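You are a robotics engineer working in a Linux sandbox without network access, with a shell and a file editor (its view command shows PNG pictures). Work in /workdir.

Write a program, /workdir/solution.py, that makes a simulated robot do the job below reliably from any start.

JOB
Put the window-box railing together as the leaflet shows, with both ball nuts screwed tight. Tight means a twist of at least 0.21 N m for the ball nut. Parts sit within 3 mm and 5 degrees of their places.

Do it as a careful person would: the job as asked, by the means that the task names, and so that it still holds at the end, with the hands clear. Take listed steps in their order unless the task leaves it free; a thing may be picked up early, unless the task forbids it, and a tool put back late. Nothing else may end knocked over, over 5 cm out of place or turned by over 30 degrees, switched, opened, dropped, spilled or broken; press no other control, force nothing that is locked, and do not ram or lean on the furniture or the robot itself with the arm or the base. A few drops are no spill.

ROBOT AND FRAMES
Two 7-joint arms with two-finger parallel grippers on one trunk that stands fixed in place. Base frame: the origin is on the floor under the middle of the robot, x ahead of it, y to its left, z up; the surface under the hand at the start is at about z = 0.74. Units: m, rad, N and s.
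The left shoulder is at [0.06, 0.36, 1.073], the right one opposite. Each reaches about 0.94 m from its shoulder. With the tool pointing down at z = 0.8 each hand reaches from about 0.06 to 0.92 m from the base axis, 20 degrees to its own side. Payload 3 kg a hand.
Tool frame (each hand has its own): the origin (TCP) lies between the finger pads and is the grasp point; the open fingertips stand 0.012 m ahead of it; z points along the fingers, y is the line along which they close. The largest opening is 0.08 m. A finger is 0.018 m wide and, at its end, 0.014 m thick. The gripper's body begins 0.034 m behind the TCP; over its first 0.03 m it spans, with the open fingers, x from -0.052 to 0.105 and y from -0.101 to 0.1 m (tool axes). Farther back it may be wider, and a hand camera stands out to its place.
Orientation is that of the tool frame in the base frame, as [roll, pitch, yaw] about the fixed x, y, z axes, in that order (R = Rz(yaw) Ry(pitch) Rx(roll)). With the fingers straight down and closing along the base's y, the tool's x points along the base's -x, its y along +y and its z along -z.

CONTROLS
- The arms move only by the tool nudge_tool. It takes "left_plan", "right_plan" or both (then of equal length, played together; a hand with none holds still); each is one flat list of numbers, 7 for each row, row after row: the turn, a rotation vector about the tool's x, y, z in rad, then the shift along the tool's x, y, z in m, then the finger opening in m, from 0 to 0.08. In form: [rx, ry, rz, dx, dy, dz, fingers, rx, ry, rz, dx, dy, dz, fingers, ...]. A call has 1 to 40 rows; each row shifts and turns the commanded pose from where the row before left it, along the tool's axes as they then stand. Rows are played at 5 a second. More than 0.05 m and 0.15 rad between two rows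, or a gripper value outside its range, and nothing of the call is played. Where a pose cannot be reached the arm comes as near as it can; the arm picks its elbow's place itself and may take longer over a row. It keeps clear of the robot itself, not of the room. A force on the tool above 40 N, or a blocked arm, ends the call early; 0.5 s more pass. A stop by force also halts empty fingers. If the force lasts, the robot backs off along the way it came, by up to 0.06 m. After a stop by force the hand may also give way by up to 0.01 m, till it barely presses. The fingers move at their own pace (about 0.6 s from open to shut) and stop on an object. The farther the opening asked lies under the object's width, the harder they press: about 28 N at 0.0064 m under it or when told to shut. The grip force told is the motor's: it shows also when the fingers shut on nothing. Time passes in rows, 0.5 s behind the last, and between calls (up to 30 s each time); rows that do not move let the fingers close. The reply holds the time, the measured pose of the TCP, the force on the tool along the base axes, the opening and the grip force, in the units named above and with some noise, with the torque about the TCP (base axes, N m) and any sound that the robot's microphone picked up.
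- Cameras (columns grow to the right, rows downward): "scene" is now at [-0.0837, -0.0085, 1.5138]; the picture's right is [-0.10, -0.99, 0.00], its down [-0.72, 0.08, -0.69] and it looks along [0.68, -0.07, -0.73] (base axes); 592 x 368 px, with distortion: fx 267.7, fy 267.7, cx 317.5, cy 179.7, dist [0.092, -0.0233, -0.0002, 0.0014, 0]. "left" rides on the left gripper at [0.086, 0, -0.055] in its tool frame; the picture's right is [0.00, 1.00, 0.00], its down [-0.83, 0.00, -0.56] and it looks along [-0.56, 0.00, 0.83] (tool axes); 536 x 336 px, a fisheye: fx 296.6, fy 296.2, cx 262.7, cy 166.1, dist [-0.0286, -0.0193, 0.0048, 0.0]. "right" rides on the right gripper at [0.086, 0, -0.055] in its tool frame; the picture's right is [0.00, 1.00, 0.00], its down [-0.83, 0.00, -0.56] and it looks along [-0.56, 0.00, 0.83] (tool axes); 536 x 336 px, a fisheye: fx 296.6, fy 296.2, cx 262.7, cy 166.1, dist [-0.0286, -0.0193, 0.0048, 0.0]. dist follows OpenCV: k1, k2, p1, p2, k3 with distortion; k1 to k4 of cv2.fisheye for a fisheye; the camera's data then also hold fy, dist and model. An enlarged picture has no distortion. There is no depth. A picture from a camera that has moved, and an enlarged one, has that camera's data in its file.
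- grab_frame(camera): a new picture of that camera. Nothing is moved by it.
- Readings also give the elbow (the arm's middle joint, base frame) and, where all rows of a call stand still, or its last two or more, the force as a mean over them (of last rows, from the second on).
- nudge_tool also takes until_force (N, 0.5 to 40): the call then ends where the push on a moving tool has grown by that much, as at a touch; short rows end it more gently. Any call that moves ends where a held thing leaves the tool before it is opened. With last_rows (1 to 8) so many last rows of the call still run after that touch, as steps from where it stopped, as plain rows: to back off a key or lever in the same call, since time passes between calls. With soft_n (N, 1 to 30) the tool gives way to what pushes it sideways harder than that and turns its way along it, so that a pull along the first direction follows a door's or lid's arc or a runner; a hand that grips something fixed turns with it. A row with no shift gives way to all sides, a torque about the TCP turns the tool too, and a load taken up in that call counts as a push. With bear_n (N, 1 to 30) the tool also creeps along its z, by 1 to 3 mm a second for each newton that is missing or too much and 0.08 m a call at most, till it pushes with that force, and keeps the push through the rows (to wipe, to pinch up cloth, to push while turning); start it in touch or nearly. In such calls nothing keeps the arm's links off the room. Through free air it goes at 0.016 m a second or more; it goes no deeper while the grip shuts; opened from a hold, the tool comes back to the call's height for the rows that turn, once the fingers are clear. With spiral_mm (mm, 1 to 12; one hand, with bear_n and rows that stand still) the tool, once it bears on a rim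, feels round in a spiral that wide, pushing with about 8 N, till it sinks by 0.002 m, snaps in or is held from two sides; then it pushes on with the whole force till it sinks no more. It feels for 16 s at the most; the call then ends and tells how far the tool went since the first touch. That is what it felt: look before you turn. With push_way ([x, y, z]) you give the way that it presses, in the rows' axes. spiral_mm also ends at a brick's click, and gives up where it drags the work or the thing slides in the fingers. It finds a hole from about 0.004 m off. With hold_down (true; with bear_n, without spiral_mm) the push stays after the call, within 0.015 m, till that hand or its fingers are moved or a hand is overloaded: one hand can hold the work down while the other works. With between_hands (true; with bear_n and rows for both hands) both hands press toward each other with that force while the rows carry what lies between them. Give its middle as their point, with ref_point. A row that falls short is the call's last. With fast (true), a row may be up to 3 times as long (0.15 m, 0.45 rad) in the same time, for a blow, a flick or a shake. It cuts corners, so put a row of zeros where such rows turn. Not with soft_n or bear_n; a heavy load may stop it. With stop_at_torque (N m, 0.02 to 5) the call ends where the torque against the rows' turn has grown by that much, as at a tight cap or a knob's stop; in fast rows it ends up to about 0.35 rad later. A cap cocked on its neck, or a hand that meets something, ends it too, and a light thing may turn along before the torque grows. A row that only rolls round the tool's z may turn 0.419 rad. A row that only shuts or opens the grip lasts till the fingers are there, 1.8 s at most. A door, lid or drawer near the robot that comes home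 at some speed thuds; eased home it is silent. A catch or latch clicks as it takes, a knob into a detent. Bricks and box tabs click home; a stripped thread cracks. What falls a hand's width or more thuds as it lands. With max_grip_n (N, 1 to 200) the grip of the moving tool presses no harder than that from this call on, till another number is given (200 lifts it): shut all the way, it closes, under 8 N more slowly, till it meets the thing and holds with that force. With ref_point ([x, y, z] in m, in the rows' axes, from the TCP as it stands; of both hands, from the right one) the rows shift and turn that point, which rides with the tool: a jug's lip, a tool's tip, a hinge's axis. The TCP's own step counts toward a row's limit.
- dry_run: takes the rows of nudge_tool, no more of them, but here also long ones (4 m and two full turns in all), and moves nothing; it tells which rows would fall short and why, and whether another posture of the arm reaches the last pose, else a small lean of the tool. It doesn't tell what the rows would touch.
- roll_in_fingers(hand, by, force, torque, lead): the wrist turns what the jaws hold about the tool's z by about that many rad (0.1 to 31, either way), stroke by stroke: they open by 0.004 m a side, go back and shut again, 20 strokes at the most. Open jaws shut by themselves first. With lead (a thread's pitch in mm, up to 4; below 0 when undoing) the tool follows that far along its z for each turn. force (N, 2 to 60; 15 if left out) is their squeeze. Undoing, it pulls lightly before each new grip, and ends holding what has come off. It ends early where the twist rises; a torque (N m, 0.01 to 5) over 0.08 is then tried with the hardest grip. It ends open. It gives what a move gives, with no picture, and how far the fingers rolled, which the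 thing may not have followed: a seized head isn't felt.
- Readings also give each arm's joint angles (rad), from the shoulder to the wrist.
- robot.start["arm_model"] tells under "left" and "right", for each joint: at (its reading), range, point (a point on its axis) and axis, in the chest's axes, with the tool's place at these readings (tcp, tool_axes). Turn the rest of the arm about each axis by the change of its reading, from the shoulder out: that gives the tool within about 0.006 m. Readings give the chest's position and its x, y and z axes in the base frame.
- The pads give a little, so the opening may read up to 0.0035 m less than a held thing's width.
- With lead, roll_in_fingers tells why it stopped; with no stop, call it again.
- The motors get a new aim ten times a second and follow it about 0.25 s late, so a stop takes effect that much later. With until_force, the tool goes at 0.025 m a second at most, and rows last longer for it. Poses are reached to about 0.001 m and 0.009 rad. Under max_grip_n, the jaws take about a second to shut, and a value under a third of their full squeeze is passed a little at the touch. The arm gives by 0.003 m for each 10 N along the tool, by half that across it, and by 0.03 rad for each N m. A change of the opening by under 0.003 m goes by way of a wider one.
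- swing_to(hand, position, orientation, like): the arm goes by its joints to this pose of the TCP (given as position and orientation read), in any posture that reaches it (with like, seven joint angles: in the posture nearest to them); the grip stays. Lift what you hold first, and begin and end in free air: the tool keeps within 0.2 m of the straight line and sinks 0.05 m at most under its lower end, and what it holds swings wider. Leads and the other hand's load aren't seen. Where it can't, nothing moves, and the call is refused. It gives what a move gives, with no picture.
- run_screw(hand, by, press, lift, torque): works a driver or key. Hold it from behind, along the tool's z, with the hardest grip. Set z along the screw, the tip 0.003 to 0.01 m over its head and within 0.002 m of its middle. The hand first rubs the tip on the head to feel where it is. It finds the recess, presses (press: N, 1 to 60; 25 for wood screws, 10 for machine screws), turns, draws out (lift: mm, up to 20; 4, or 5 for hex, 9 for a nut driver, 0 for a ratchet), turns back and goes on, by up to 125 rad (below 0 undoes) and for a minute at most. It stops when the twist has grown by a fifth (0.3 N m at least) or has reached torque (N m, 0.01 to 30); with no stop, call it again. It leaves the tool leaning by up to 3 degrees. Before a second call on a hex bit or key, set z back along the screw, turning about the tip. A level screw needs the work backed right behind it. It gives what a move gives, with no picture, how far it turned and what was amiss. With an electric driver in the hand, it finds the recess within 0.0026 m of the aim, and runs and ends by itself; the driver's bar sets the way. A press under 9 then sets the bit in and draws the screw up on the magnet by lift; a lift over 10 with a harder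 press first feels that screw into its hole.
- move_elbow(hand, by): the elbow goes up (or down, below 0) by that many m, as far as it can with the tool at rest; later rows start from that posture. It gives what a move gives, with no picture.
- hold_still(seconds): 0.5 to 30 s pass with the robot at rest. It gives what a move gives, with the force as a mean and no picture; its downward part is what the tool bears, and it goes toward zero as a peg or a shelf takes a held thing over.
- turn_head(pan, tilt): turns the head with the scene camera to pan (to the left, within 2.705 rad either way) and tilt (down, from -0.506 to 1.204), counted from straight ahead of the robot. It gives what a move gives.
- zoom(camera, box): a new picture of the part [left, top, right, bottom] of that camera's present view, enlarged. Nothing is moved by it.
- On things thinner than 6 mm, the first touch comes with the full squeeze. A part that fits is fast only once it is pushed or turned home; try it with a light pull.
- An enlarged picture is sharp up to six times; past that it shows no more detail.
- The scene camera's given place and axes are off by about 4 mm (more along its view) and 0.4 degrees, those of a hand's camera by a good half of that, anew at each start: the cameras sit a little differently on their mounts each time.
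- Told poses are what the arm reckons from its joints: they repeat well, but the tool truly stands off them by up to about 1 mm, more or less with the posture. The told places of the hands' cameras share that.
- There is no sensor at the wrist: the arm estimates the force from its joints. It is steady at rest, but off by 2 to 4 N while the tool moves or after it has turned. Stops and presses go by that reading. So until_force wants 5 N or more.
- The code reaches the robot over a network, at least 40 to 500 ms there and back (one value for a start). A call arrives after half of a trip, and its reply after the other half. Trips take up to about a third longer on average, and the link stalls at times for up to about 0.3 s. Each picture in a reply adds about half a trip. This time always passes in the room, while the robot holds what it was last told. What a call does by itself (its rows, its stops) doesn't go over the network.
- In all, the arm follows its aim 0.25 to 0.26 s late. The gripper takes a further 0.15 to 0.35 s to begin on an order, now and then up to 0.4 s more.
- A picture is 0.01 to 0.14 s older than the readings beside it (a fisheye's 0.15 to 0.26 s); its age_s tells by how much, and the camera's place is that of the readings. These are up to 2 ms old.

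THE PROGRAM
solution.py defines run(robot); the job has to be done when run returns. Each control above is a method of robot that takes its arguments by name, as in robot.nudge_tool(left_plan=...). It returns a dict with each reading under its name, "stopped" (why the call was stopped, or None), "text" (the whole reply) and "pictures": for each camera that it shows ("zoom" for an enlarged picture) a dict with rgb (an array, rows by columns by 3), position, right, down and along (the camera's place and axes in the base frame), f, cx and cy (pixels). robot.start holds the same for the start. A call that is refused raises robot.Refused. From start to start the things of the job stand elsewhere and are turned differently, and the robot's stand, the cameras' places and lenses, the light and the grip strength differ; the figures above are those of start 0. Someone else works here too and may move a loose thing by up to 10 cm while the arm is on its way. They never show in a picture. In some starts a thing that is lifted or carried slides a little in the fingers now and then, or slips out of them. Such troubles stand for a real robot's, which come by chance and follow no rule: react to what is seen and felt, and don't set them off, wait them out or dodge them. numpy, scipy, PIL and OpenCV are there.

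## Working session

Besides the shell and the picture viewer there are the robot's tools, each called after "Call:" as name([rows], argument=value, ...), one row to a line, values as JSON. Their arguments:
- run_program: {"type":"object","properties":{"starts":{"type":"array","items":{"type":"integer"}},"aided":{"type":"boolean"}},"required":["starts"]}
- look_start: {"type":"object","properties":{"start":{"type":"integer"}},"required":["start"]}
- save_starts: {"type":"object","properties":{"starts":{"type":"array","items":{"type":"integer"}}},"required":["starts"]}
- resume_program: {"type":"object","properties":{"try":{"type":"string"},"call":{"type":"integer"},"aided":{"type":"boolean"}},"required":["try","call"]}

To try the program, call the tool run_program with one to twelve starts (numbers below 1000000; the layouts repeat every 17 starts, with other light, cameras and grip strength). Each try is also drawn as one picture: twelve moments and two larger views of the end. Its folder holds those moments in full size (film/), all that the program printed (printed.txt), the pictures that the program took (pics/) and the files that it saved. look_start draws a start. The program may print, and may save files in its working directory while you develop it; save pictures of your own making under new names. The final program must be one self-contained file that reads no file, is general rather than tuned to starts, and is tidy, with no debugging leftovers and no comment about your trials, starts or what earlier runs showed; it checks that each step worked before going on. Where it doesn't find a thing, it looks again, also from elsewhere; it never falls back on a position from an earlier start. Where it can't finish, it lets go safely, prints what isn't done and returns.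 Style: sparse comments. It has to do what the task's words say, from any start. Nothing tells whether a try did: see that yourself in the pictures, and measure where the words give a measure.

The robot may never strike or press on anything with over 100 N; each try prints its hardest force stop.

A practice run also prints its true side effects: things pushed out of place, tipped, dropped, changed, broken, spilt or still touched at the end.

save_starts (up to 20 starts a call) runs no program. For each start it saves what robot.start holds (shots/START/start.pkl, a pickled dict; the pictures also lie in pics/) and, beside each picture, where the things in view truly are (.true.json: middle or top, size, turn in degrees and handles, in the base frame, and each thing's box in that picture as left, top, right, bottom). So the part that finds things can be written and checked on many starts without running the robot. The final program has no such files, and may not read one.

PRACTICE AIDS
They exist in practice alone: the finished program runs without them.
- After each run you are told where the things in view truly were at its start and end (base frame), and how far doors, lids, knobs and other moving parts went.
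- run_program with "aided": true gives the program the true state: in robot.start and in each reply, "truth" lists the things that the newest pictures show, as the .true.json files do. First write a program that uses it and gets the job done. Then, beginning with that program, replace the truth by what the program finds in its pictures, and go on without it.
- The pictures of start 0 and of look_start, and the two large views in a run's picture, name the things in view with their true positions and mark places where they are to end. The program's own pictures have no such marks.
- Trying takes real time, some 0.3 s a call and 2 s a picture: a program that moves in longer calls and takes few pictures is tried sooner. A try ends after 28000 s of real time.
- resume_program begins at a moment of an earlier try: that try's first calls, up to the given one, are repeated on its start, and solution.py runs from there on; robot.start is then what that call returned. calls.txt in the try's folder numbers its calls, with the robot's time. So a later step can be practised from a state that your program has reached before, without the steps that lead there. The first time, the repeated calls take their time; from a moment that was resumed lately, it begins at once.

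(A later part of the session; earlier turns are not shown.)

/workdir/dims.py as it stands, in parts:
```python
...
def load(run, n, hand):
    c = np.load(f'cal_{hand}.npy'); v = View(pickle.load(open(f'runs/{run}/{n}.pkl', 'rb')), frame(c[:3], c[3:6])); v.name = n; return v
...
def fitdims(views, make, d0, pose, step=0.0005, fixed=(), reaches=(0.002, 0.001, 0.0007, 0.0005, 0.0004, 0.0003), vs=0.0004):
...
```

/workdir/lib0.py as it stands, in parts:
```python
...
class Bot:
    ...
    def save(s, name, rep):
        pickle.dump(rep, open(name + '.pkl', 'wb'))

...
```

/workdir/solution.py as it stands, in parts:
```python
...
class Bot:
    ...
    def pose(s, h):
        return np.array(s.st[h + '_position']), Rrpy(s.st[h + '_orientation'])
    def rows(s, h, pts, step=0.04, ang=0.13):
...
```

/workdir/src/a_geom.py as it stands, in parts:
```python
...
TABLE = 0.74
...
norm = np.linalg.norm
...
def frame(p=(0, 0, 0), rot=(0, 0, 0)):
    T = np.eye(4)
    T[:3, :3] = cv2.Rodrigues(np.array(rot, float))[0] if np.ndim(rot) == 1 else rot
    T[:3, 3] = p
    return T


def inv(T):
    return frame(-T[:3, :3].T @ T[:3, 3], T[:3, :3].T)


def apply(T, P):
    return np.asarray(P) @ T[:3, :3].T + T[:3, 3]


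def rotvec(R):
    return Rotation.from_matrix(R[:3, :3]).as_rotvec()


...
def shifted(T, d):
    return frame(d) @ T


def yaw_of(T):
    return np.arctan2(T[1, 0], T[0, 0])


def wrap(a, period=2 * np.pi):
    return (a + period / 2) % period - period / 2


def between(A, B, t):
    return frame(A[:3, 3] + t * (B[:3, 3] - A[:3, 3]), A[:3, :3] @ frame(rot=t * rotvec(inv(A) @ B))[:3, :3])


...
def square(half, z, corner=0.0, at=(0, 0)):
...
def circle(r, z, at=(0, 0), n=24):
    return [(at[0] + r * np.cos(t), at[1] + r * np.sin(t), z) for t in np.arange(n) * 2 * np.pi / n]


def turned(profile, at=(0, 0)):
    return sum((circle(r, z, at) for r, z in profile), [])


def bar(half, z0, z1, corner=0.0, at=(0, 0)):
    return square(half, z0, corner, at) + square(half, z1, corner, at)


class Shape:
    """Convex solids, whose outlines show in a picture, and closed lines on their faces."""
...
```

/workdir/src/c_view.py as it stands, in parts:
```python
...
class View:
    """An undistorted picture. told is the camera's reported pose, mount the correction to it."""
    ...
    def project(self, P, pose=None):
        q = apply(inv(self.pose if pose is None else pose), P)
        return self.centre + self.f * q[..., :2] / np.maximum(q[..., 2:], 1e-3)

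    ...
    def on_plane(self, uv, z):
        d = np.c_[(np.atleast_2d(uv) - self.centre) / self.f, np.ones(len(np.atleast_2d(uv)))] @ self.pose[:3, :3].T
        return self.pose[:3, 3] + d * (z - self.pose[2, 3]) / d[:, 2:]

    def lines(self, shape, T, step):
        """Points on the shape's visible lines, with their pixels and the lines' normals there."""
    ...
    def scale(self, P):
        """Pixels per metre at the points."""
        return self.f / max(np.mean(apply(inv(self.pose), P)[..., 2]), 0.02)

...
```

View /workdir/pics/a.png

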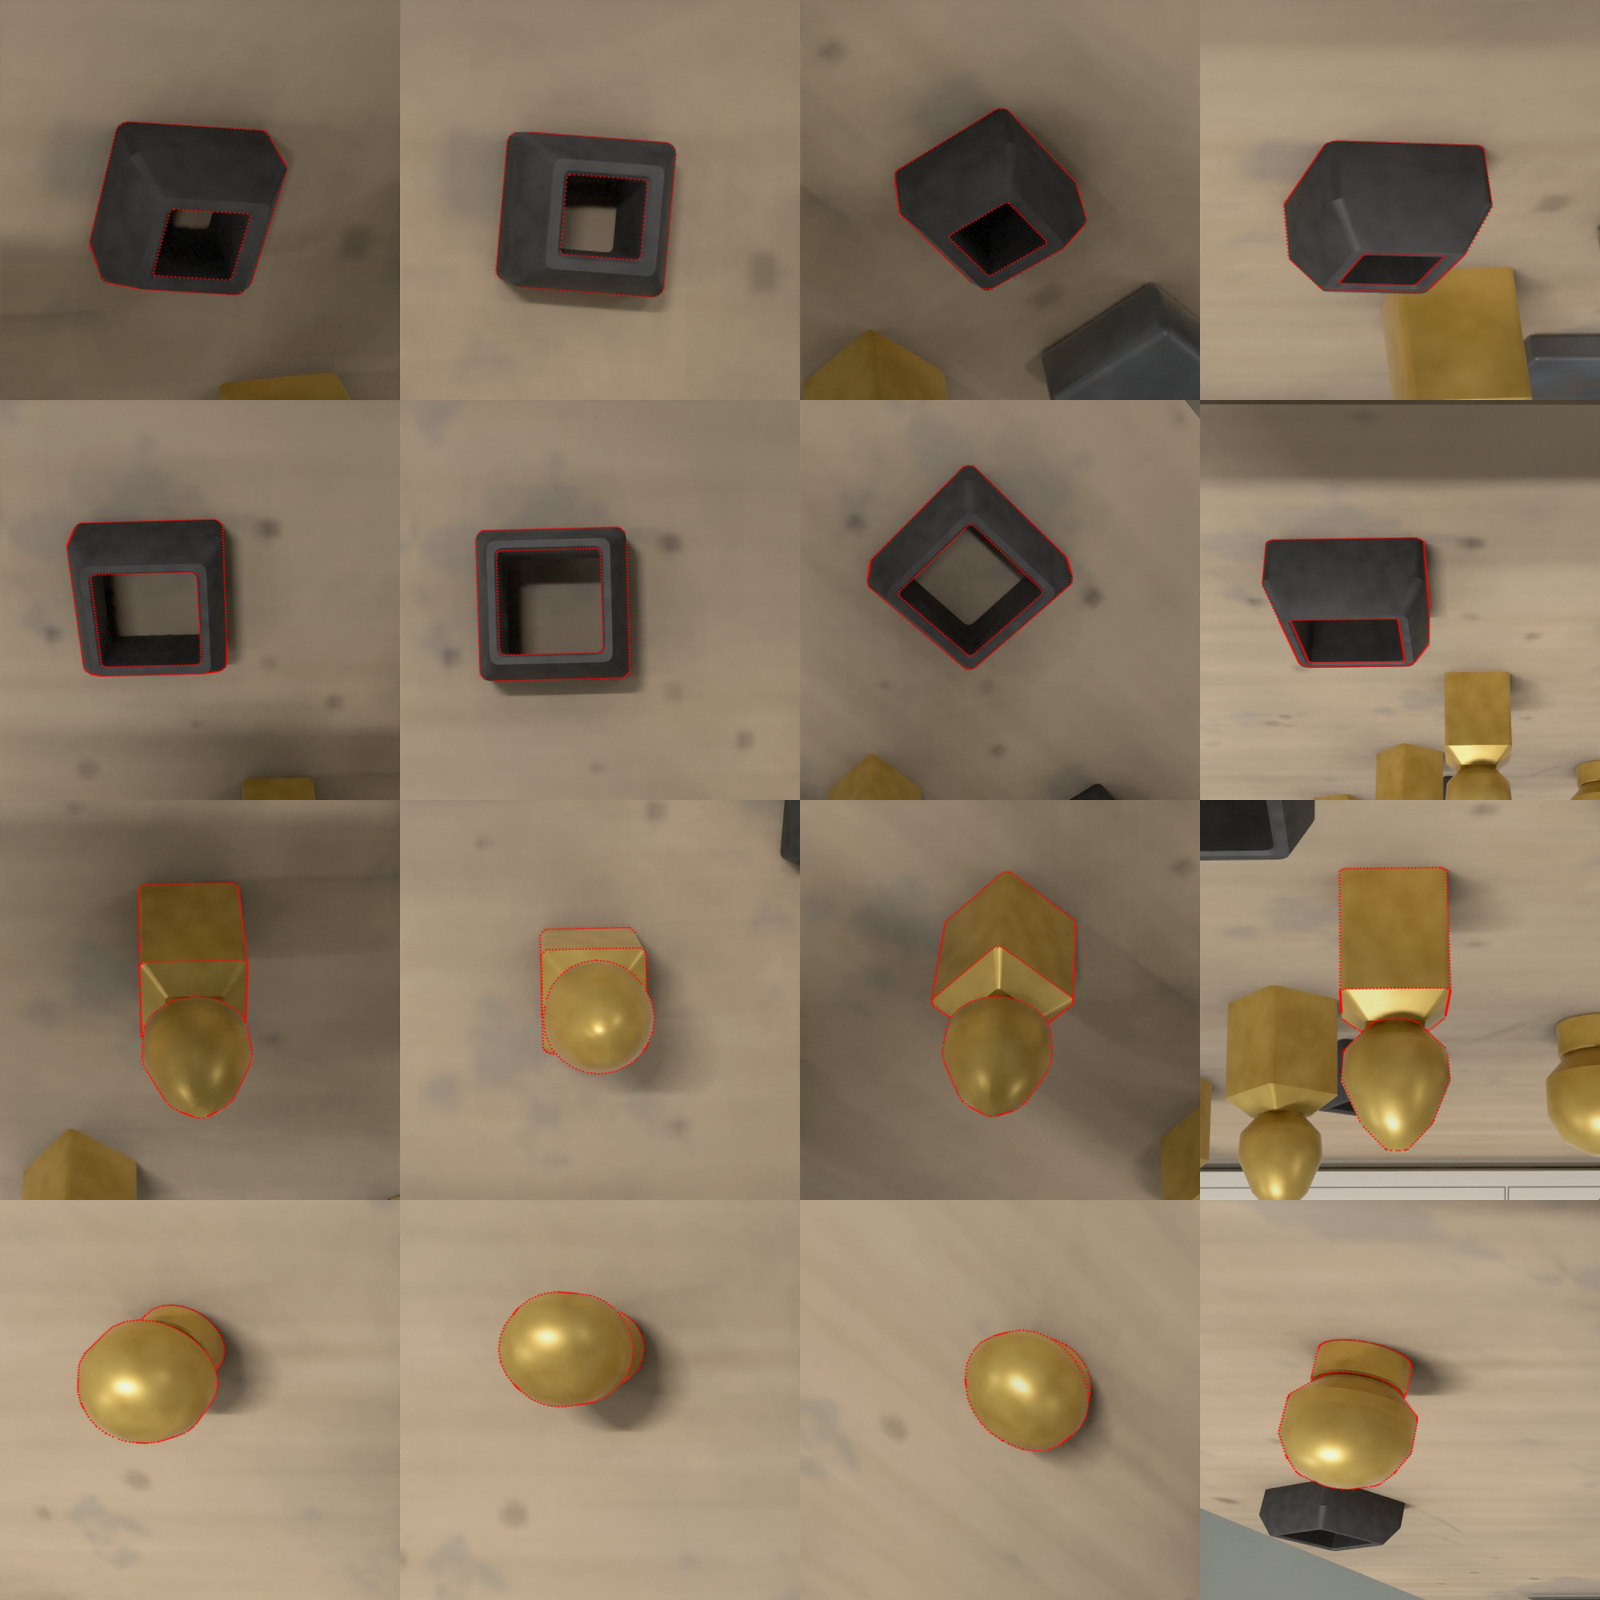

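```bash
cd /workdir; cat > src/b_parts.py <<'E'


# ---------------------------------------------------------------- the kit, each part standing on z = 0

HOLES = [0.056 * k for k in range(-2, 3)]
POSTS = [-0.175, 0.175]
TUBE_TOP, POST_TOP, STUD_TOP, HOLE_FLOOR = 0.0455, 0.1755, 0.205, 0.009
PICKET_LENGTH, RAIL_HEIGHT = 0.205, 0.014
SLOTS, SLOT_FLOOR = [0.052 * k for k in range(-2, 3)], 0.006


def collar_shape(half, wall, top, height, hole):
    return Shape([bar(half, 0, wall, 0.0014) + square(top, height, 0.0014)], [square(hole, height, 0.0004)])


def base_shape():
    solids = [[(x, y, z + 0.0255) for y in (-0.1995, 0.1995) for x, z, _ in square((0.0195, 0.02), 0, 0.0014)]]
    for y in POSTS:
        solids += [bar((0.06, 0.0198), 0, 0.0053, at=(0, y)),
                   bar(0.0125, TUBE_TOP, POST_TOP - 0.0025, 0.0012, (0, y)) + square(0.01, POST_TOP, 0.0006, (0, y)),
                   turned([(0.004, POST_TOP), (0.004, STUD_TOP - 0.001), (0.003, STUD_TOP)], (0, y))]
    return Shape(solids, [square(0.0062, TUBE_TOP, at=(0, y)) for y in HOLES])


SHAPES = {
    'base': base_shape(),
    'rack': Shape([bar((0.134, 0.04), 0, 0.03, 0.001)]),
    'leaflet': Shape([[(x, y, z) for y in (-0.16, 0.16) for x, z in ((0, 0), (0.07, 0.25), (0.14, 0))]]),
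    'picket': Shape([square(0.0045, 0, 0.0003) + bar(0.006, 0.003, PICKET_LENGTH - 0.007, 0.0003)
                     + square(0.0027, PICKET_LENGTH, 0.0002)]),
    'rail': Shape([bar((0.015, 0.195), 0, RAIL_HEIGHT - 0.001, 0.001) + square((0.014, 0.194), RAIL_HEIGHT, 0.0005)],
                  [square(0.0066, RAIL_HEIGHT, at=(0, y)) for y in HOLES]
                  + [circle(0.0046, RAIL_HEIGHT, (0, y)) for y in POSTS]),
    'post collar': collar_shape(0.0194, 0.0114, 0.0158, 0.0187, 0.013),
    'picket collar': collar_shape(0.013, 0.0102, 0.0095, 0.0168, 0.0065),
    'finial': Shape([bar(0.011, 0, 0.026, 0.0009) + square(0.0065, 0.03, 0.0009),
                     turned([(0.005, 0.031), (0.0102, 0.0358), (0.011, 0.0412), (0.0073, 0.05), (0.0023, 0.0555)])],
                    [square(0.011, 0.026, 0.0009)]),
    'ball nut': Shape([turned([(0.0118, 0), (0.0118, 0.008)]),
                       turned([(0.01, 0.009), (0.0159, 0.016), (0.0159, 0.0254), (0.0131, 0.0313), (0.0103, 0.0347),
                               (0.005, 0.0372)])]),
}
E
cat > src/d_arm.py <<'E'


# ---------------------------------------------------------------- arms

OPEN = 0.08
ZOOM_LIMIT = 0.13


def hand_pose(p, yaw=0.0, lean=0.0):
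    """Fingers down, the camera on the robot's side at yaw 0; lean swings the fingers away from the camera."""
    return frame(p, Z * yaw) @ frame(rot=-Y * lean) @ frame(rot=Y * np.pi)


def finger_shape(width):
    solids = []
    for side in (1, -1):
        def slab(z, inner, outer, half):
            return [(x, side * (width / 2 + y), z) for x in (-half, half) for y in (inner, outer)]
        solids += [slab(0.012, 0, 0.014, 0.009) + slab(-0.007, 0, 0.016, 0.0095),
                   slab(-0.007, 0.009, 0.016, 0.0095) + slab(-0.036, 0.018, 0.027, 0.0105)]
    return Shape(solids)


class Arm:
    def __init__(self, robot, name):
        self.robot, self.name = robot, name
        start = robot.start
        model = start['arm_model'][name]
        chest = frame(start['chest position'], np.array(start['chest axes']).T)
        self.zero, self.limits = np.array(model['at']), np.array(model['range'])
        self.points = apply(chest, model['point'])
        self.axes = np.array(model['axis']) @ chest[:3, :3].T
        self.axes /= norm(self.axes, axis=1, keepdims=True)
        self.tool = chest @ frame(model['tcp'], Rotation.from_matrix(np.array(model['tool_axes']).T).as_matrix())
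        self.side = np.sign(self.points[0, 1])
        self.opening = OPEN
        self.note(start)
        self.lens = start['pictures'][name]
        self.camera = inv(self.pose) @ View(self.lens).told
        self.mount = np.eye(4)

    def note(self, reply):
        n = self.name
        self.pose = frame(reply[n + '_position'], Rotation.from_euler('xyz', reply[n + '_orientation']).as_matrix())
        self.joints, self.width = np.array(reply[n + '_joint angles']), reply[n + '_width']
        self.force = np.array(reply[n + '_wrist_force'])
        return reply

    def forward(self, q):
        """The tool's pose and each joint's point and axis."""
        T, points, axes = np.eye(4), [], []
        for point, axis, angle in zip(self.points, self.axes, q - self.zero):
            points.append(T[:3, :3] @ point + T[:3, 3])
            axes.append(T[:3, :3] @ axis)
            R = cv2.Rodrigues(axis * angle)[0]
            T = T @ frame(point - R @ point, R)
        return T @ self.tool, np.array(points), np.array(axes)

    def solve(self, T, near=None):
        """Joint angles for the tool pose T with the elbow up, or None."""
        out = T[:3, 3] - 0.2 * T[:3, 2] - self.points[0]
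        if norm(out) > 0.81:
            return None
        q = np.array([np.arctan2(out[1], out[0]) * self.axes[0, 2], 0.2, 0, 1.8, 0, 1.2, 0]) if near is None else near * 1.0
        if near is None:
            now, _, axes = self.forward(q)
            q[6] = wrap(yaw_of(T) - yaw_of(now)) * np.sign(axes[6, 2])
        q[2], free = 0, [0, 1, 3, 4, 5, 6]
        for _ in range(25):
            now, points, axes = self.forward(q)
            miss = np.r_[T[:3, 3] - now[:3, 3], 0.3 * cv2.Rodrigues(T[:3, :3] @ now[:3, :3].T)[0].ravel()]
            if norm(miss) < 2e-4:
                q[6] = wrap(q[6] - self.limits[6].mean()) + self.limits[6].mean()
                fits = (q > self.limits[:, 0] + 0.08) & (q < self.limits[:, 1] - 0.08)
                return q if fits.all() and q[3] > 0.68 else None
            J = np.c_[np.cross(axes, now[:3, 3] - points), 0.3 * axes].T[:, free]
            change = np.linalg.solve(J.T @ J + 1e-4 * np.eye(6), J.T @ miss)
            q[free] += change * min(1, 0.5 / np.abs(change).max())
            q[3] = max(q[3], 0.55)
        return None

    def links(self, q):
        """The tool's pose, and capsules (end, end, radius) round the forearm and wrist."""
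        T, points, axes = self.forward(q)
        wrist, elbow, across, down = points[5], points[3], axes[5], T[:3, 2]
        along = axes[4] * np.sign(axes[4] @ (wrist - elbow))
        knuckle = T[:3, 3] - 0.207 * down
        return T, [(wrist - 0.384 * along, wrist - 0.2 * along, 0.062), (elbow - 0.06 * across, elbow + 0.06 * across, 0.065),
                   (wrist - 0.2 * along + 0.05 * across, wrist + 0.085 * across, 0.05),
                   (wrist - 0.01 * across, wrist + 0.085 * across, 0.055), (wrist, knuckle, 0.052),
                   (knuckle - 0.04 * down, knuckle + 0.07 * down, 0.05)]

    def call(self, control, **arguments):
        return self.note(getattr(self.robot, control)(**arguments))

    def swing(self, T, q):
        self.call('swing_to', hand=self.name, position=T[:3, 3].tolist(), like=q.tolist(),
                  orientation=Rotation.from_matrix(T[:3, :3]).as_euler('xyz').tolist())

    def play(self, rows, **options):
        reply = None
        for i in range(0, len(rows), 40):
            reply = self.call('nudge_tool', **{self.name + '_plan': np.ravel(rows[i:i + 40]).tolist()}, **options)
            if reply['stopped']:
                break
        return reply

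    def move(self, T, step=0.03, rest=0, **options):
        """Goes straight to T; gives the reason if it was stopped."""
        whole = inv(self.pose) @ T
        n = max(1, int(np.ceil(max(norm(whole[:3, 3]) / step, norm(rotvec(whole)) / 0.13))))
        path = [between(self.pose, T, i / n) for i in range(n + 1)] + [T] * rest
        steps = [inv(a) @ b for a, b in zip(path, path[1:])]
        return self.play([[*rotvec(s), *s[:3, 3], self.opening] for s in steps], **options)['stopped']

    def set_fingers(self, opening, **options):
        self.opening = opening
        self.play([[0, 0, 0, 0, 0, 0, opening]] * 2, **options)

    def eye_pose(self, point, distance, yaw=0.0, lean=0.0):
        """The tool pose from which the camera looks at point."""
        T = hand_pose((0, 0, 0), yaw, lean)
        return shifted(T, np.array(point) - apply(T @ self.camera, Z * distance))

    def look(self, points, margin=0.01):
        """An enlarged picture of the points and their surroundings."""
        q = apply(inv(self.pose @ self.camera), np.atleast_2d(points))
        pad = margin / norm(q, axis=1).min()
        radius = np.hypot(q[:, 0], q[:, 1]) + 1e-9
        angle = np.minimum(np.arctan2(radius, q[:, 2]), 1.2)
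        bent = angle * np.polyval([*self.lens['dist'][::-1], 1], angle ** 2)
        uv = q[:, :2] * (bent / radius)[:, None]
        middle, half = (uv.min(0) + uv.max(0)) / 2, np.maximum(np.ptp(uv, axis=0) / 2 + pad, ZOOM_LIMIT)
        size = np.array(self.lens['rgb'].shape[1::-1])
        low, high = ((middle + s * half) * self.lens['f'] + (self.lens['cx'], self.lens['cy']) for s in (-1, 1))
        low = np.clip(low, 0, size - 40)
        high = np.clip(high, low + 40, size)
        pic = self.robot.zoom(camera=self.name, box=[int(v) for v in (*low, *high)])['pictures']['zoom']
        view = View(pic, self.mount)
        view.tool = view.told @ inv(self.camera)
        view.blockers.append((finger_shape(self.width), view.tool))
        return view
E
cat > dbg.py <<'E'

import pickle as _pk
_look = Arm.look
_n = [0]
TAG = ['']
def _dbg_look(self, points, margin=0.01):
    v = _look(self, points, margin); _n[0] += 1
    _pk.dump(dict(rgb=v.rgb, f=v.f, cx=v.centre[0] + 0.5, cy=v.centre[1] + 0.5, position=v.told[:3, 3], right=v.told[:3, 0], down=v.told[:3, 1], along=v.told[:3, 2],
                  tool=v.tool, pose=self.pose, mount=self.mount, width=self.width, hand=self.name, q=self.joints), open(f'v{_n[0]:03d}_{TAG[0]}.pkl', 'wb'))
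    return v
Arm.look = _dbg_look
E
cat > exp1.py <<'E'

def run(robot):
    import time
    L, R = Arm(robot, 'left'), Arm(robot, 'right')
    def sw(a, T):
        q = a.solve(T)
        if q is None: print('no ik', T[:3, 3]); return False
        t = time.time(); a.swing(T, q)
        print(a.name, np.round(a.joints - q, 3), np.round((a.pose[:3, 3] - T[:3, 3]) * 1000, 1), np.round((a.forward(a.joints)[0][:3, 3] - a.pose[:3, 3]) * 1000, 1), round(time.time() - t, 1)); return True
    park = lambda a: sw(a, hand_pose((0.3, a.side * 0.62, 1.15), a.side * 0.6))
    park(L); park(R)
    for i, box in enumerate(([130, 40, 480, 260], [150, 60, 340, 240], [290, 50, 480, 240])):
        _pk.dump(robot.zoom(camera='scene', box=box)['pictures']['zoom'], open(f'scene{i}.pkl', 'wb'))
    for a, spots in ((R, [(0.5, -0.42), (0.72, -0.42), (0.72, -0.12), (0.5, -0.12)]), (L, [(0.52, 0.1), (0.68, 0.1), (0.68, 0.38), (0.52, 0.38)])):
        for x, y in spots:
            T = a.eye_pose((x, y, TABLE), 0.45, 0, -0.35)
            if sw(a, T):
                TAG[0] = 'survey'
                a.call('hold_still', seconds=0.5)
                a.look((x, y, TABLE), 0.22)
        _pk.dump((robot.zoom(camera='scene', box=[130, 0, 480, 230])['pictures']['zoom'], a.name, a.joints), open(f'arm_{a.name}.pkl', 'wb'))
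        park(a)
E
cat src/a_geom.py src/b_parts.py src/c_view.py src/d_arm.py dbg.py exp1.py > solution.py
```

```text
(no output)
```

Call:
run_program(starts=[0,13])

```text
start 0: the program ran to its end; ended at 45 s after 33 calls; force stops 0; side effects: none; picture: runs/006_start0/film.png
truly, at the start (base frame, m): picket middle [0.691, 0.351, 0.848], turned -89.0 degrees; small collar middle [0.803, -0.055, 0.748], turned -117.0 degrees; finial middle [0.673, -0.283, 0.768], turned 143.0 degrees; picket middle [0.743, 0.352, 0.848], turned -89.0 degrees; small collar middle [0.552, -0.198, 0.748], turned 176.0 degrees; finial middle [0.858, 0.002, 0.768], turned -149.0 degrees; picket middle [0.795, 0.352, 0.848], turned -89.0 degrees; small collar middle [0.496, -0.012, 0.748], turned 139.0 degrees; finial middle [0.603, -0.172, 0.768], turned -173.0 degrees; picket middle [0.847, 0.353, 0.848], turned -89.0 degrees; small collar middle [0.727, -0.262, 0.748], turned -31.0 degrees; finial middle [0.591, -0.257, 0.768], turned 1.0 degrees; picket middle [0.899, 0.353, 0.848], turned -89.0 degrees; small collar middle [0.824, 0.086, 0.748], turned 23.0 degrees; finial middle [0.759, -0.323, 0.768], turned 113.0 degrees; top rail middle [0.552, 0.04, 0.747], turned -88.0 degrees
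truly, at the end (base frame, m): picket middle [0.691, 0.351, 0.848], turned -89.0 degrees; small collar middle [0.803, -0.055, 0.748], turned -117.0 degrees; finial middle [0.673, -0.283, 0.768], turned 143.0 degrees; picket middle [0.743, 0.352, 0.848], turned -89.0 degrees; small collar middle [0.552, -0.198, 0.748], turned 176.0 degrees; finial middle [0.858, 0.002, 0.768], turned -149.0 degrees; picket middle [0.795, 0.352, 0.848], turned -89.0 degrees; small collar middle [0.496, -0.012, 0.748], turned 139.0 degrees; finial middle [0.603, -0.172, 0.768], turned -173.0 degrees; picket middle [0.847, 0.353, 0.848], turned -89.0 degrees; small collar middle [0.727, -0.262, 0.748], turned -31.0 degrees; finial middle [0.591, -0.257, 0.768], turned 1.0 degrees; picket middle [0.899, 0.353, 0.848], turned -89.0 degrees; small collar middle [0.824, 0.086, 0.748], turned 23.0 degrees; finial middle [0.759, -0.323, 0.768], turned 113.0 degrees; top rail middle [0.552, 0.04, 0.747], turned -88.0 degrees
left [-0.008 -0.001  0.007  0.001  0.002 -0.001 -0.002] [-0.2 -0.1  0.2] [-0.1  0.2 -0.1] 1.5
right [-0.008 -0.     0.007  0.002  0.002  0.    -0.007] [-0.6  0.1  0.1] [-0.1  0.2 -1.2] 1.4
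right [-0.005  0.     0.007 -0.001 -0.     0.001  0.001] [-0.1  0.4 -0.3] [0.4 0.4 0.4] 1.2
right [-0.016  0.002  0.023 -0.002 -0.01   0.004  0.008] [-0.1  0.4  0.1] [-0.1 -0.1 -0.6] 1.2
right [-0.004 -0.     0.005  0.003 -0.005 -0.001  0.003] [ 0.1 -0.6 -0.4] [ 0.  -0.5 -0.7] 1.3
right [-0.072  0.001  0.072 -0.002  0.004  0.001 -0.004] [ 0.4 -0.2  0. ] [-0.3  0.9 -0.2] 1.9
right [-0.008  0.001  0.007  0.     0.003 -0.002 -0.007] [-0.2 -0.5  0. ] [ 0.3  0.2 -0.3] 2.2
left [-0.116 -0.004  0.115  0.006  0.001 -0.005 -0.   ] [-0.3  0.1 -0.2] [-0.1  0.5 -0.2] 2.2
left [ 0.014  0.003 -0.021 -0.     0.01   0.005 -0.006] [-0.2  0.4 -0.5] [-0.4  0.2 -1.1] 1.2
left [ 0.011  0.004 -0.009 -0.007  0.     0.007 -0.002] [ 0.6 -1.2  0.4] [-0.5 -0.1 -0.1] 1.7
left [ 0.017  0.002 -0.014 -0.002 -0.005  0.003 -0.   ] [ 0.4 -0.1 -0.3] [-0.3 -0.   0.3] 1.9
left [-0.013  0.002  0.007 -0.001  0.009 -0.001 -0.005] [0.2 0.6 0. ] [-0.4  0.4 -0. ] 1.4

start 13: the program ran to its end; ended at 45 s after 33 calls; force stops 0; side effects: none; picture: runs/006_start13/film.png
truly, at the start (base frame, m): picket middle [0.574, 0.244, 0.848], turned -68.0 degrees; small collar middle [0.436, -0.078, 0.748], turned -112.0 degrees; finial middle [0.651, -0.45, 0.768], turned -25.0 degrees; picket middle [0.622, 0.264, 0.848], turned -68.0 degrees; small collar middle [0.638, -0.339, 0.748], turned -59.0 degrees; finial middle [0.406, -0.345, 0.768], turned 48.0 degrees; picket middle [0.67, 0.284, 0.848], turned -68.0 degrees; small collar middle [0.474, -0.166, 0.748], turned -94.0 degrees; finial middle [0.439, -0.297, 0.768], turned -6.0 degrees; picket middle [0.718, 0.304, 0.848], turned -68.0 degrees; small collar middle [0.573, -0.314, 0.748], turned 162.0 degrees; finial middle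 [0.75, -0.027, 0.768], turned -95.0 degrees; picket middle [0.766, 0.324, 0.848], turned -68.0 degrees; small collar middle [0.708, -0.424, 0.748], turned -18.0 degrees; finial middle [0.739, -0.537, 0.768], turned 61.0 degrees; top rail middle [0.691, -0.046, 0.747], turned -90.0 degrees
truly, at the end (base frame, m): picket middle [0.574, 0.244, 0.848], turned -68.0 degrees; small collar middle [0.436, -0.078, 0.748], turned -112.0 degrees; finial middle [0.651, -0.45, 0.768], turned -25.0 degrees; picket middle [0.622, 0.264, 0.848], turned -68.0 degrees; small collar middle [0.638, -0.339, 0.748], turned -59.0 degrees; finial middle [0.406, -0.345, 0.768], turned 48.0 degrees; picket middle [0.67, 0.284, 0.848], turned -68.0 degrees; small collar middle [0.474, -0.166, 0.748], turned -94.0 degrees; finial middle [0.439, -0.297, 0.768], turned -6.0 degrees; picket middle [0.718, 0.304, 0.848], turned -68.0 degrees; small collar middle [0.573, -0.314, 0.748], turned 162.0 degrees; finial middle [0.75, -0.027, 0.768], turned -95.0 degrees; picket middle [0.766, 0.324, 0.848], turned -68.0 degrees; small collar middle [0.708, -0.424, 0.748], turned -18.0 degrees; finial middle [0.739, -0.537, 0.768], turned 61.0 degrees; top rail middle [0.691, -0.046, 0.747], turned -90.0 degrees
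left [-0.009  0.     0.005 -0.001  0.007  0.002 -0.005] [-0.3  0.2 -0.2] [ 0.1 -0.2  0.4] 1.5
right [-0.01   0.001  0.007 -0.001  0.007  0.002 -0.004] [-0.7 -0.1  0.3] [ 0.7  0.3 -0.2] 1.1
right [-0.008  0.003  0.007 -0.002  0.003  0.001  0.001] [ 0.3  0.3 -0.2] [ 0.2 -0.4 -0.2] 1.2
right [-0.017  0.005  0.024 -0.009 -0.01   0.006  0.001] [ 0.3 -0.2  0.2] [0.4 0.5 0.1] 1.3
right [-0.001  0.001  0.003 -0.004 -0.003  0.004  0.003] [-0.1 -0.9  0.4] [-0.2  0.8  0.4] 1.3
right [-0.071  0.003  0.07  -0.004  0.003  0.002 -0.003] [ 0.4 -0.1 -0.3] [0.4 0.3 0.2] 2.5
right [-0.012 -0.     0.009  0.001  0.009 -0.004 -0.008] [ 0.2 -0.1  0.4] [ 0.5 -0.  -0.3] 1.9
left [-0.123  0.001  0.122 -0.001 -0.001  0.004  0.   ] [-0.3 -0.3 -0.1] [0.2 0.9 0.3] 2.7
left [ 0.011  0.001 -0.017 -0.002  0.006  0.003 -0.005] [0.4 0.3 0.1] [0.1 0.7 0.1] 1.3
left [ 0.013  0.002 -0.021 -0.004  0.008  0.005 -0.004] [-0.2  0.8  0.3] [0.1 1.1 0.2] 1.1
left [ 0.024 -0.001 -0.023 -0.    -0.002  0.002  0.004] [-0.4 -0.1  0.1] [0.  0.2 0.4] 1.2
left [-0.014 -0.001  0.009  0.001  0.007 -0.002 -0.007] [-0.2  0.1  0.1] [-0.2  0.4 -0.1] 1.8
```

```bash
cd /workdir; cat > off.py <<'E'
import pickle, glob, json, sys, time, os
from PIL import Image
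for _f in sorted(glob.glob('/workdir/src/*.py')): exec(compile(open(_f).read(), _f, 'exec'))
class Fake:
    def __init__(s, n): s.start = pickle.load(open(f'/workdir/shots/{n % 17}/start.pkl', 'rb'))
def loadv(f, mount=None):
    z = pickle.load(open(f, 'rb')); v = View(z, z.get('mount') if mount is None else mount); v.z = z; v.name = os.path.basename(f)[:-4]
    if 'tool' in z: v.tool = z['tool']; v.blockers.append((finger_shape(z['width']), v.tool))
    return v
def draw(views, items, out, cols=3, size=536, gam=0.7):
    ims = []
    for k, v in enumerate(views):
        im = (255 * (v.rgb / 255.) ** gam).astype(np.uint8)
        for shape, T in (items(k) if callable(items) else items):
            P, uv, n = v.lines(shape, T, 4 * max(1, 536 / size) / v.scale(apply(T, shape.corners)))
            for u in uv: cv2.circle(im, tuple((u * 16).astype(int)), 8, (255, 0, 0), -1, cv2.LINE_AA, 4)
        c = np.zeros((size, size, 3), np.uint8); s = size / max(im.shape[:2]); im = cv2.resize(im, None, fx=s, fy=s, interpolation=cv2.INTER_AREA); c[:im.shape[0], :im.shape[1]] = im[:size, :size]
        cv2.putText(c, getattr(v, 'name', ''), (4, 14), 0, 0.45, (255, 255, 0), 1); ims.append(c)
    while len(ims) % cols: ims.append(ims[0] * 0)
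    Image.fromarray(np.vstack([np.hstack(ims[i:i + cols]) for i in range(0, len(ims), cols)])).save(out)
def truth(n):
    T = {}
    for c in ('scene', 'left', 'right'):
        for t in json.load(open(f'/workdir/shots/{n % 17}/pics/000_{c}.true.json'))['things']: T[(t['name'], tuple(t['centre']))] = t
    return list(T.values())
E
cat > t1.py <<'E'
from off import *
R='runs/006_start0/'
V=[loadv(f) for f in sorted(glob.glob(R+'v*.pkl'))+[R+'scene1.pkl',R+'scene2.pkl']]
for h in ('left','right'):
    z,n,q=pickle.load(open(R+f'arm_{h}.pkl','rb')); a=Arm(Fake(0),h); v=View(z); v.rgb=v.rgb.copy()
    T,caps=a.links(q)
    for p,e,r in caps:
        for P in (p,e): cv2.circle(v.rgb,tuple(v.project(P).astype(int)),int(r*v.scale(P)),(255,0,0),1)
    V.append(v)
draw(V,[], 'pics/a.png',4,400)
E
python3 t1.py
```

```text
(no output)
```

View /workdir/pics/a.png

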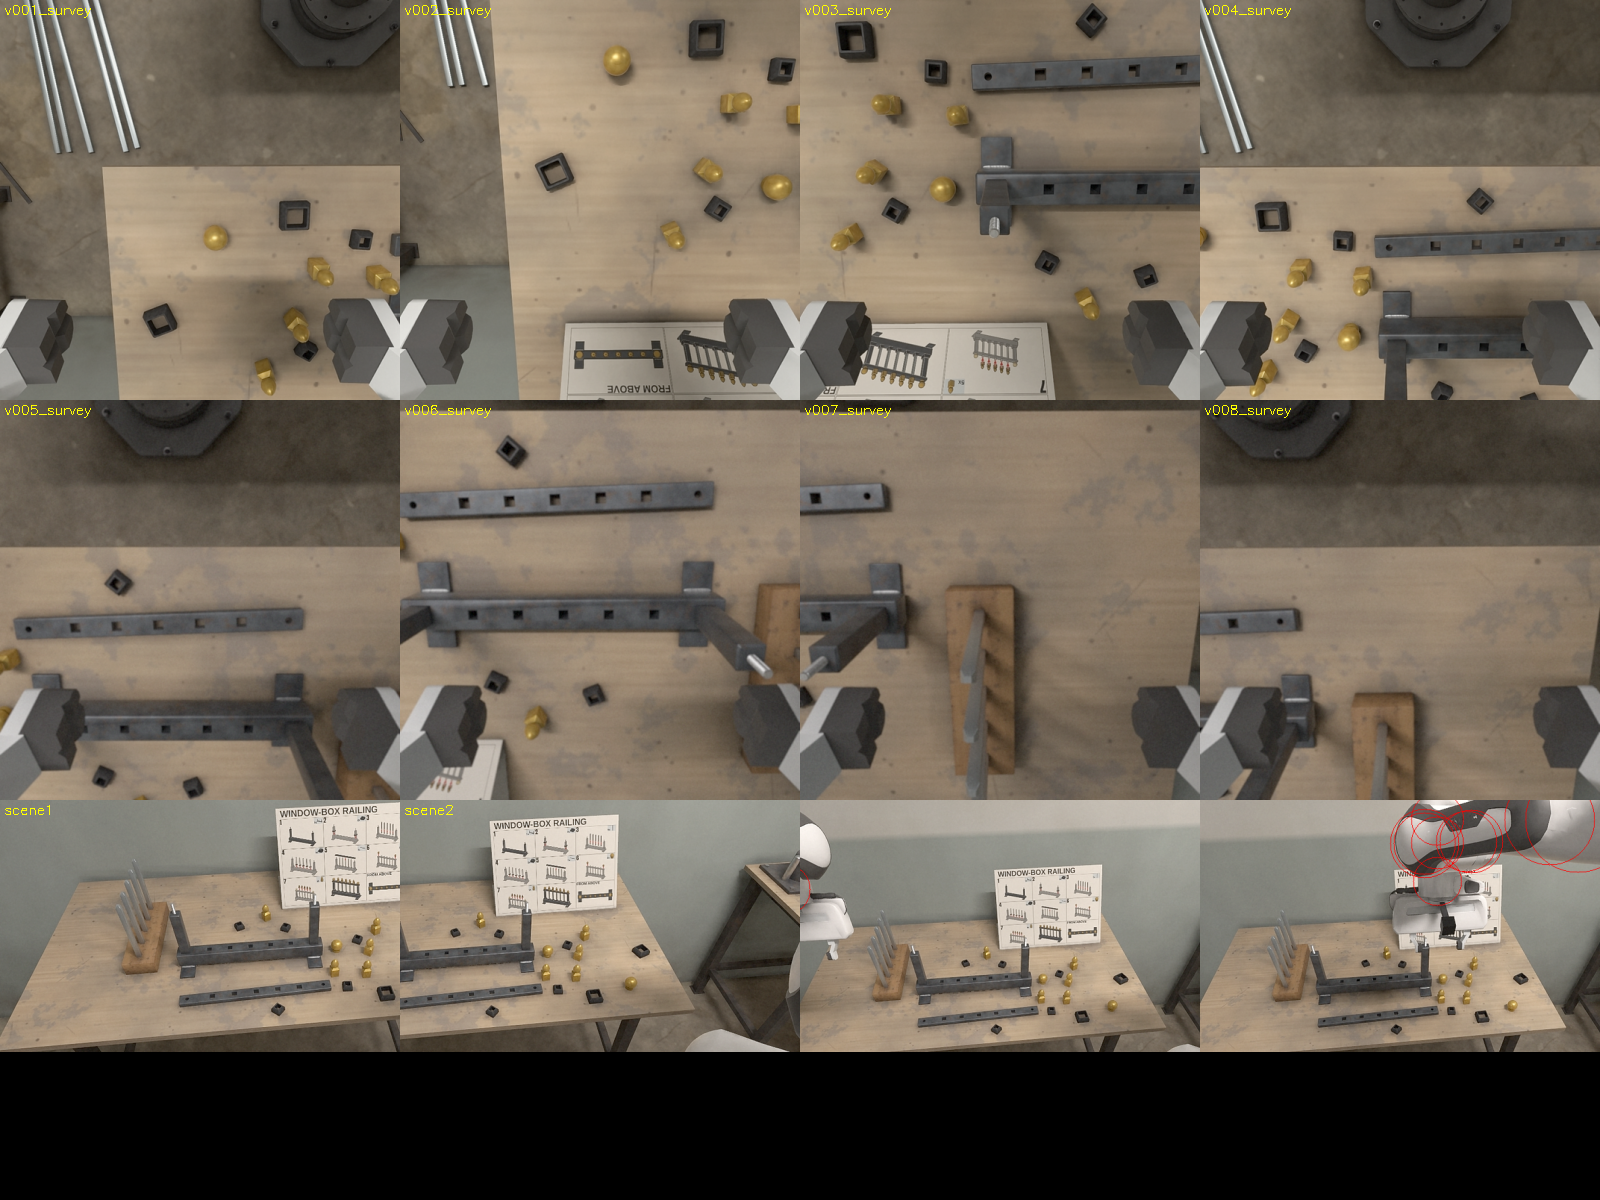

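```bash
cd /workdir; cat > t1.py <<'E'
from off import *
import dims
R='runs/006_start0/'
cr=np.load('cal_right.npy'); cl=np.load('cal_left.npy'); MR=frame(cr[:3],cr[3:6]); ML=frame(cl[:3],cl[3:6])
s=1.34
v2=loadv(R+'v002_survey.pkl',MR); v3=loadv(R+'v003_survey.pkl',MR)
a=v2.on_plane(np.array([166,323])*s,0.74)[0]; b=v3.on_plane(np.array([247,323])*s,0.74)[0]; print(a,b,norm(a-b))
def tri(obs):
    A=np.zeros((3,3)); b=np.zeros(3)
    for v,uv in obs:
        d=v.on_plane(np.array(uv,float),0.74)[0]-v.pose[:3,3]; d/=norm(d); M=np.eye(3)-np.outer(d,d); A+=M; b+=M@v.pose[:3,3]
    return np.linalg.solve(A,b).round(4)
b4=dims.load('004_start0','base4','right'); sc=loadv(R+'scene2.pkl')
print('top', tri([(b4,(171*s,343*s)),(sc,(90*1.48,21*1.48))]), tri([(b4,(12*s,343*s)),(sc,(218*1.48,16*1.48))]))
V=[dims.load('004_start0',n,'left') for n in ('rack1','rack2','rack3')]+[loadv(R+'v007_survey.pkl',ML),loadv(R+'v008_survey.pkl',ML)]+[dims.load('004_start0',n,'right') for n in ('baseL0','baseL1','baseL2')]
def rack(l,w,h,c): return [bar((l,w),0,h-c,c)+square((l-c,w-c),h,c/2)],[]
sh,T,Ts=dims.fitdims(V,rack,dict(l=0.135,w=0.04,h=0.03,c=0.001),[0.795,0.352,0.01],step=0.002,reaches=(0.006,0.005,0.004,0.003,0.002,0.001,0.001))
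for k in (4,16):
    st=Fake(k).start; p=st['pictures']['scene']; K=np.array([[p['f'],0,p['cx']],[0,p['fy'],p['cy']],[0,0,1]]); K2=K*[[1.5],[1.5],[1]]
    v=View(dict(p,rgb=cv2.remap(p['rgb'],*cv2.initUndistortRectifyMap(K,p['dist'],None,K2,(888,552),cv2.CV_32FC1),cv2.INTER_CUBIC),f=K2[0,0],cx=K2[0,2],cy=K2[1,2]))
    for h in ('left','right'):
        a=Arm(Fake(k),h)
        for p,e,r in a.links(a.joints)[1]:
            for P in (p,e): cv2.circle(v.rgb,tuple(v.project(P).astype(int)),int(r*v.scale(P)),(255,0,0),1)
    Image.fromarray(v.rgb[:260]).save(f'pics/arm{k}.png')
draw(V[:4],[(sh,T)],'pics/a.png',2,444)
Image.fromarray(np.vstack([np.array(Image.open(f)) for f in ('pics/arm4.png','pics/arm16.png','pics/a.png')])).save('pics/a.png')
E
python3 t1.py
```

```text
[ 0.90519704 -0.47026124  0.74      ] [ 0.90316278 -0.04949904  0.74      ] 0.4207671207816598
top [ 1.0611 -0.0537  1.0025] [ 1.0607 -0.4784  1.0002]
{'l': 142.07, 'w': 44.17, 'h': 24.11, 'c': 4.11} [0.8022 0.3515 0.0104] med 0.25
   view shifts [[0.77, -6.69, -2.03], [-0.33, 3.22, -0.17], [-1.81, 0.68, 5.22], [0.09, -0.11, 1.02], [0.0, -0.45, 0.31], [0.82, 5.16, -1.61], [-0.08, 3.9, 0.13], [-2.3, -2.97, 6.88]]
```

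View /workdir/pics/a.png

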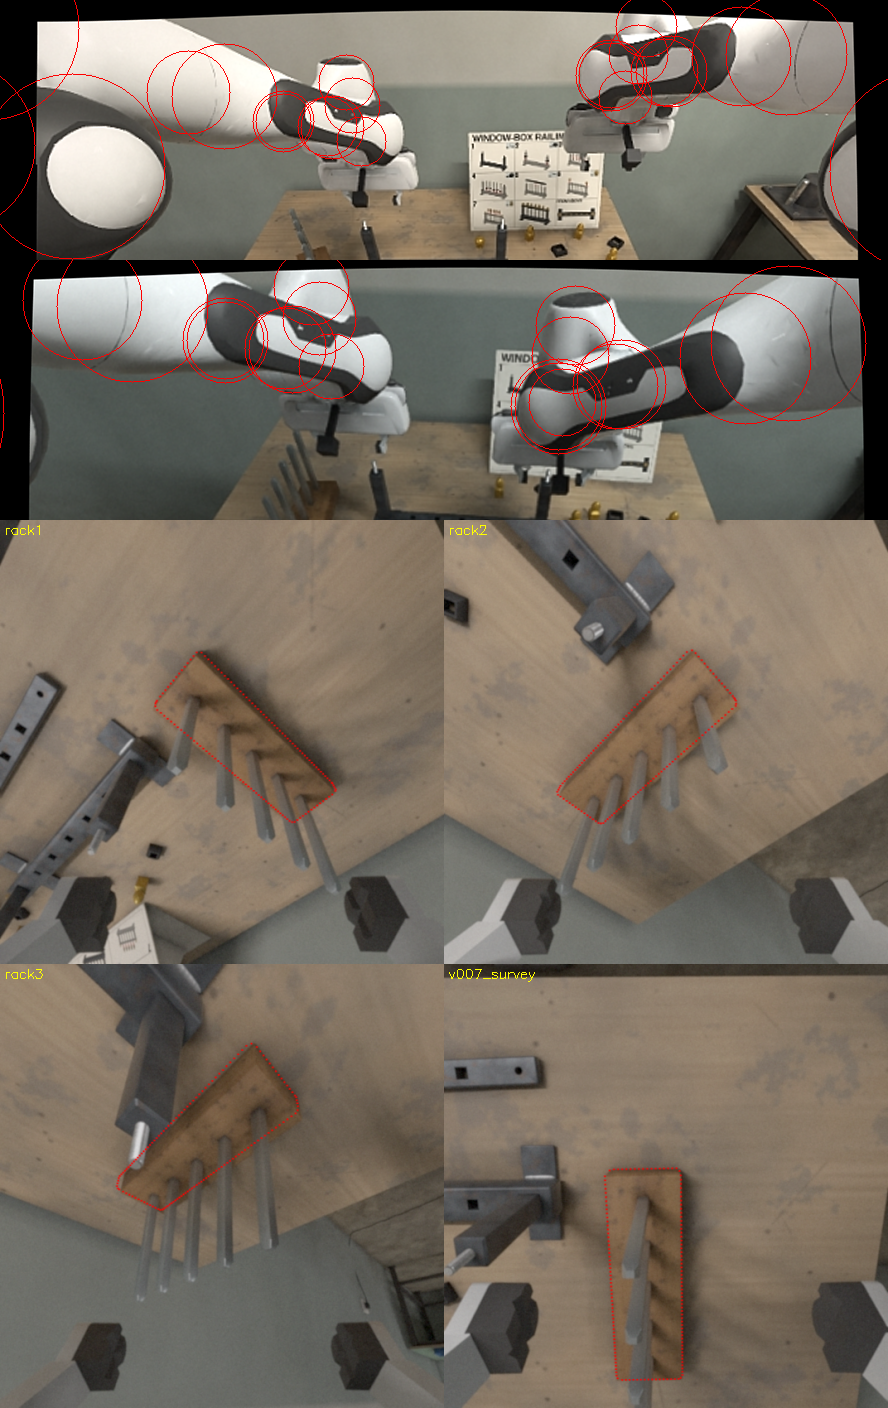

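```bash
cd /workdir; cat > t1.py <<'E'
from off import *
import dims
R='runs/006_start0/'
cl=np.load('cal_left.npy'); ML=frame(cl[:3],cl[3:6])
V=[dims.load('004_start0',n,'left') for n in ('rack1','rack2','rack3')]+[loadv(R+'v007_survey.pkl',ML),loadv(R+'v008_survey.pkl',ML)]+[dims.load('004_start0',n,'right') for n in ('baseL0','baseL1','baseL2')]
def rack(l,w,h,c): return [bar((l,w),0,h-c,c)+square((l-c,w-c),h,c/2)],[]
for h in (0.035,0.04,0.045):
  sh,T,Ts=dims.fitdims(V,rack,dict(l=0.134,w=0.04,h=h,c=0.002),[0.795,0.352,0.01],step=0.002,reaches=(0.006,0.004,0.003,0.002,0.001,0.001),vs=1e-6)
E
python3 t1.py
```

```text
{'l': 135.05, 'w': 41.96, 'h': 36.49, 'c': -0.67} [0.7951 0.3528 0.01  ] med 0.49
   view shifts [[0.0, -0.0, 0.0], [0.0, -0.0, 0.0], [-0.0, -0.0, -0.0], [0.0, -0.0, 0.0], [0.0, -0.0, 0.0], [0.0, 0.0, 0.0], [0.0, 0.0, 0.0], [-0.0, 0.0, 0.0]]
{'l': 132.55, 'w': 40.26, 'h': 38.62, 'c': -1.43} [0.794  0.3526 0.0106] med 0.38
   view shifts [[0.0, 0.0, 0.0], [0.0, -0.0, -0.0], [-0.0, -0.0, -0.0], [0.0, -0.0, -0.0], [0.0, -0.0, 0.0], [0.0, 0.0, 0.0], [0.0, 0.0, 0.0], [-0.0, 0.0, 0.0]]
{'l': 132.56, 'w': 40.27, 'h': 38.62, 'c': -1.42} [0.7941 0.3526 0.0106] med 0.38
   view shifts [[0.0, 0.0, 0.0], [0.0, -0.0, -0.0], [-0.0, -0.0, -0.0], [0.0, -0.0, -0.0], [0.0, -0.0, 0.0], [0.0, 0.0, 0.0], [0.0, 0.0, 0.0], [-0.0, 0.0, 0.0]]
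```

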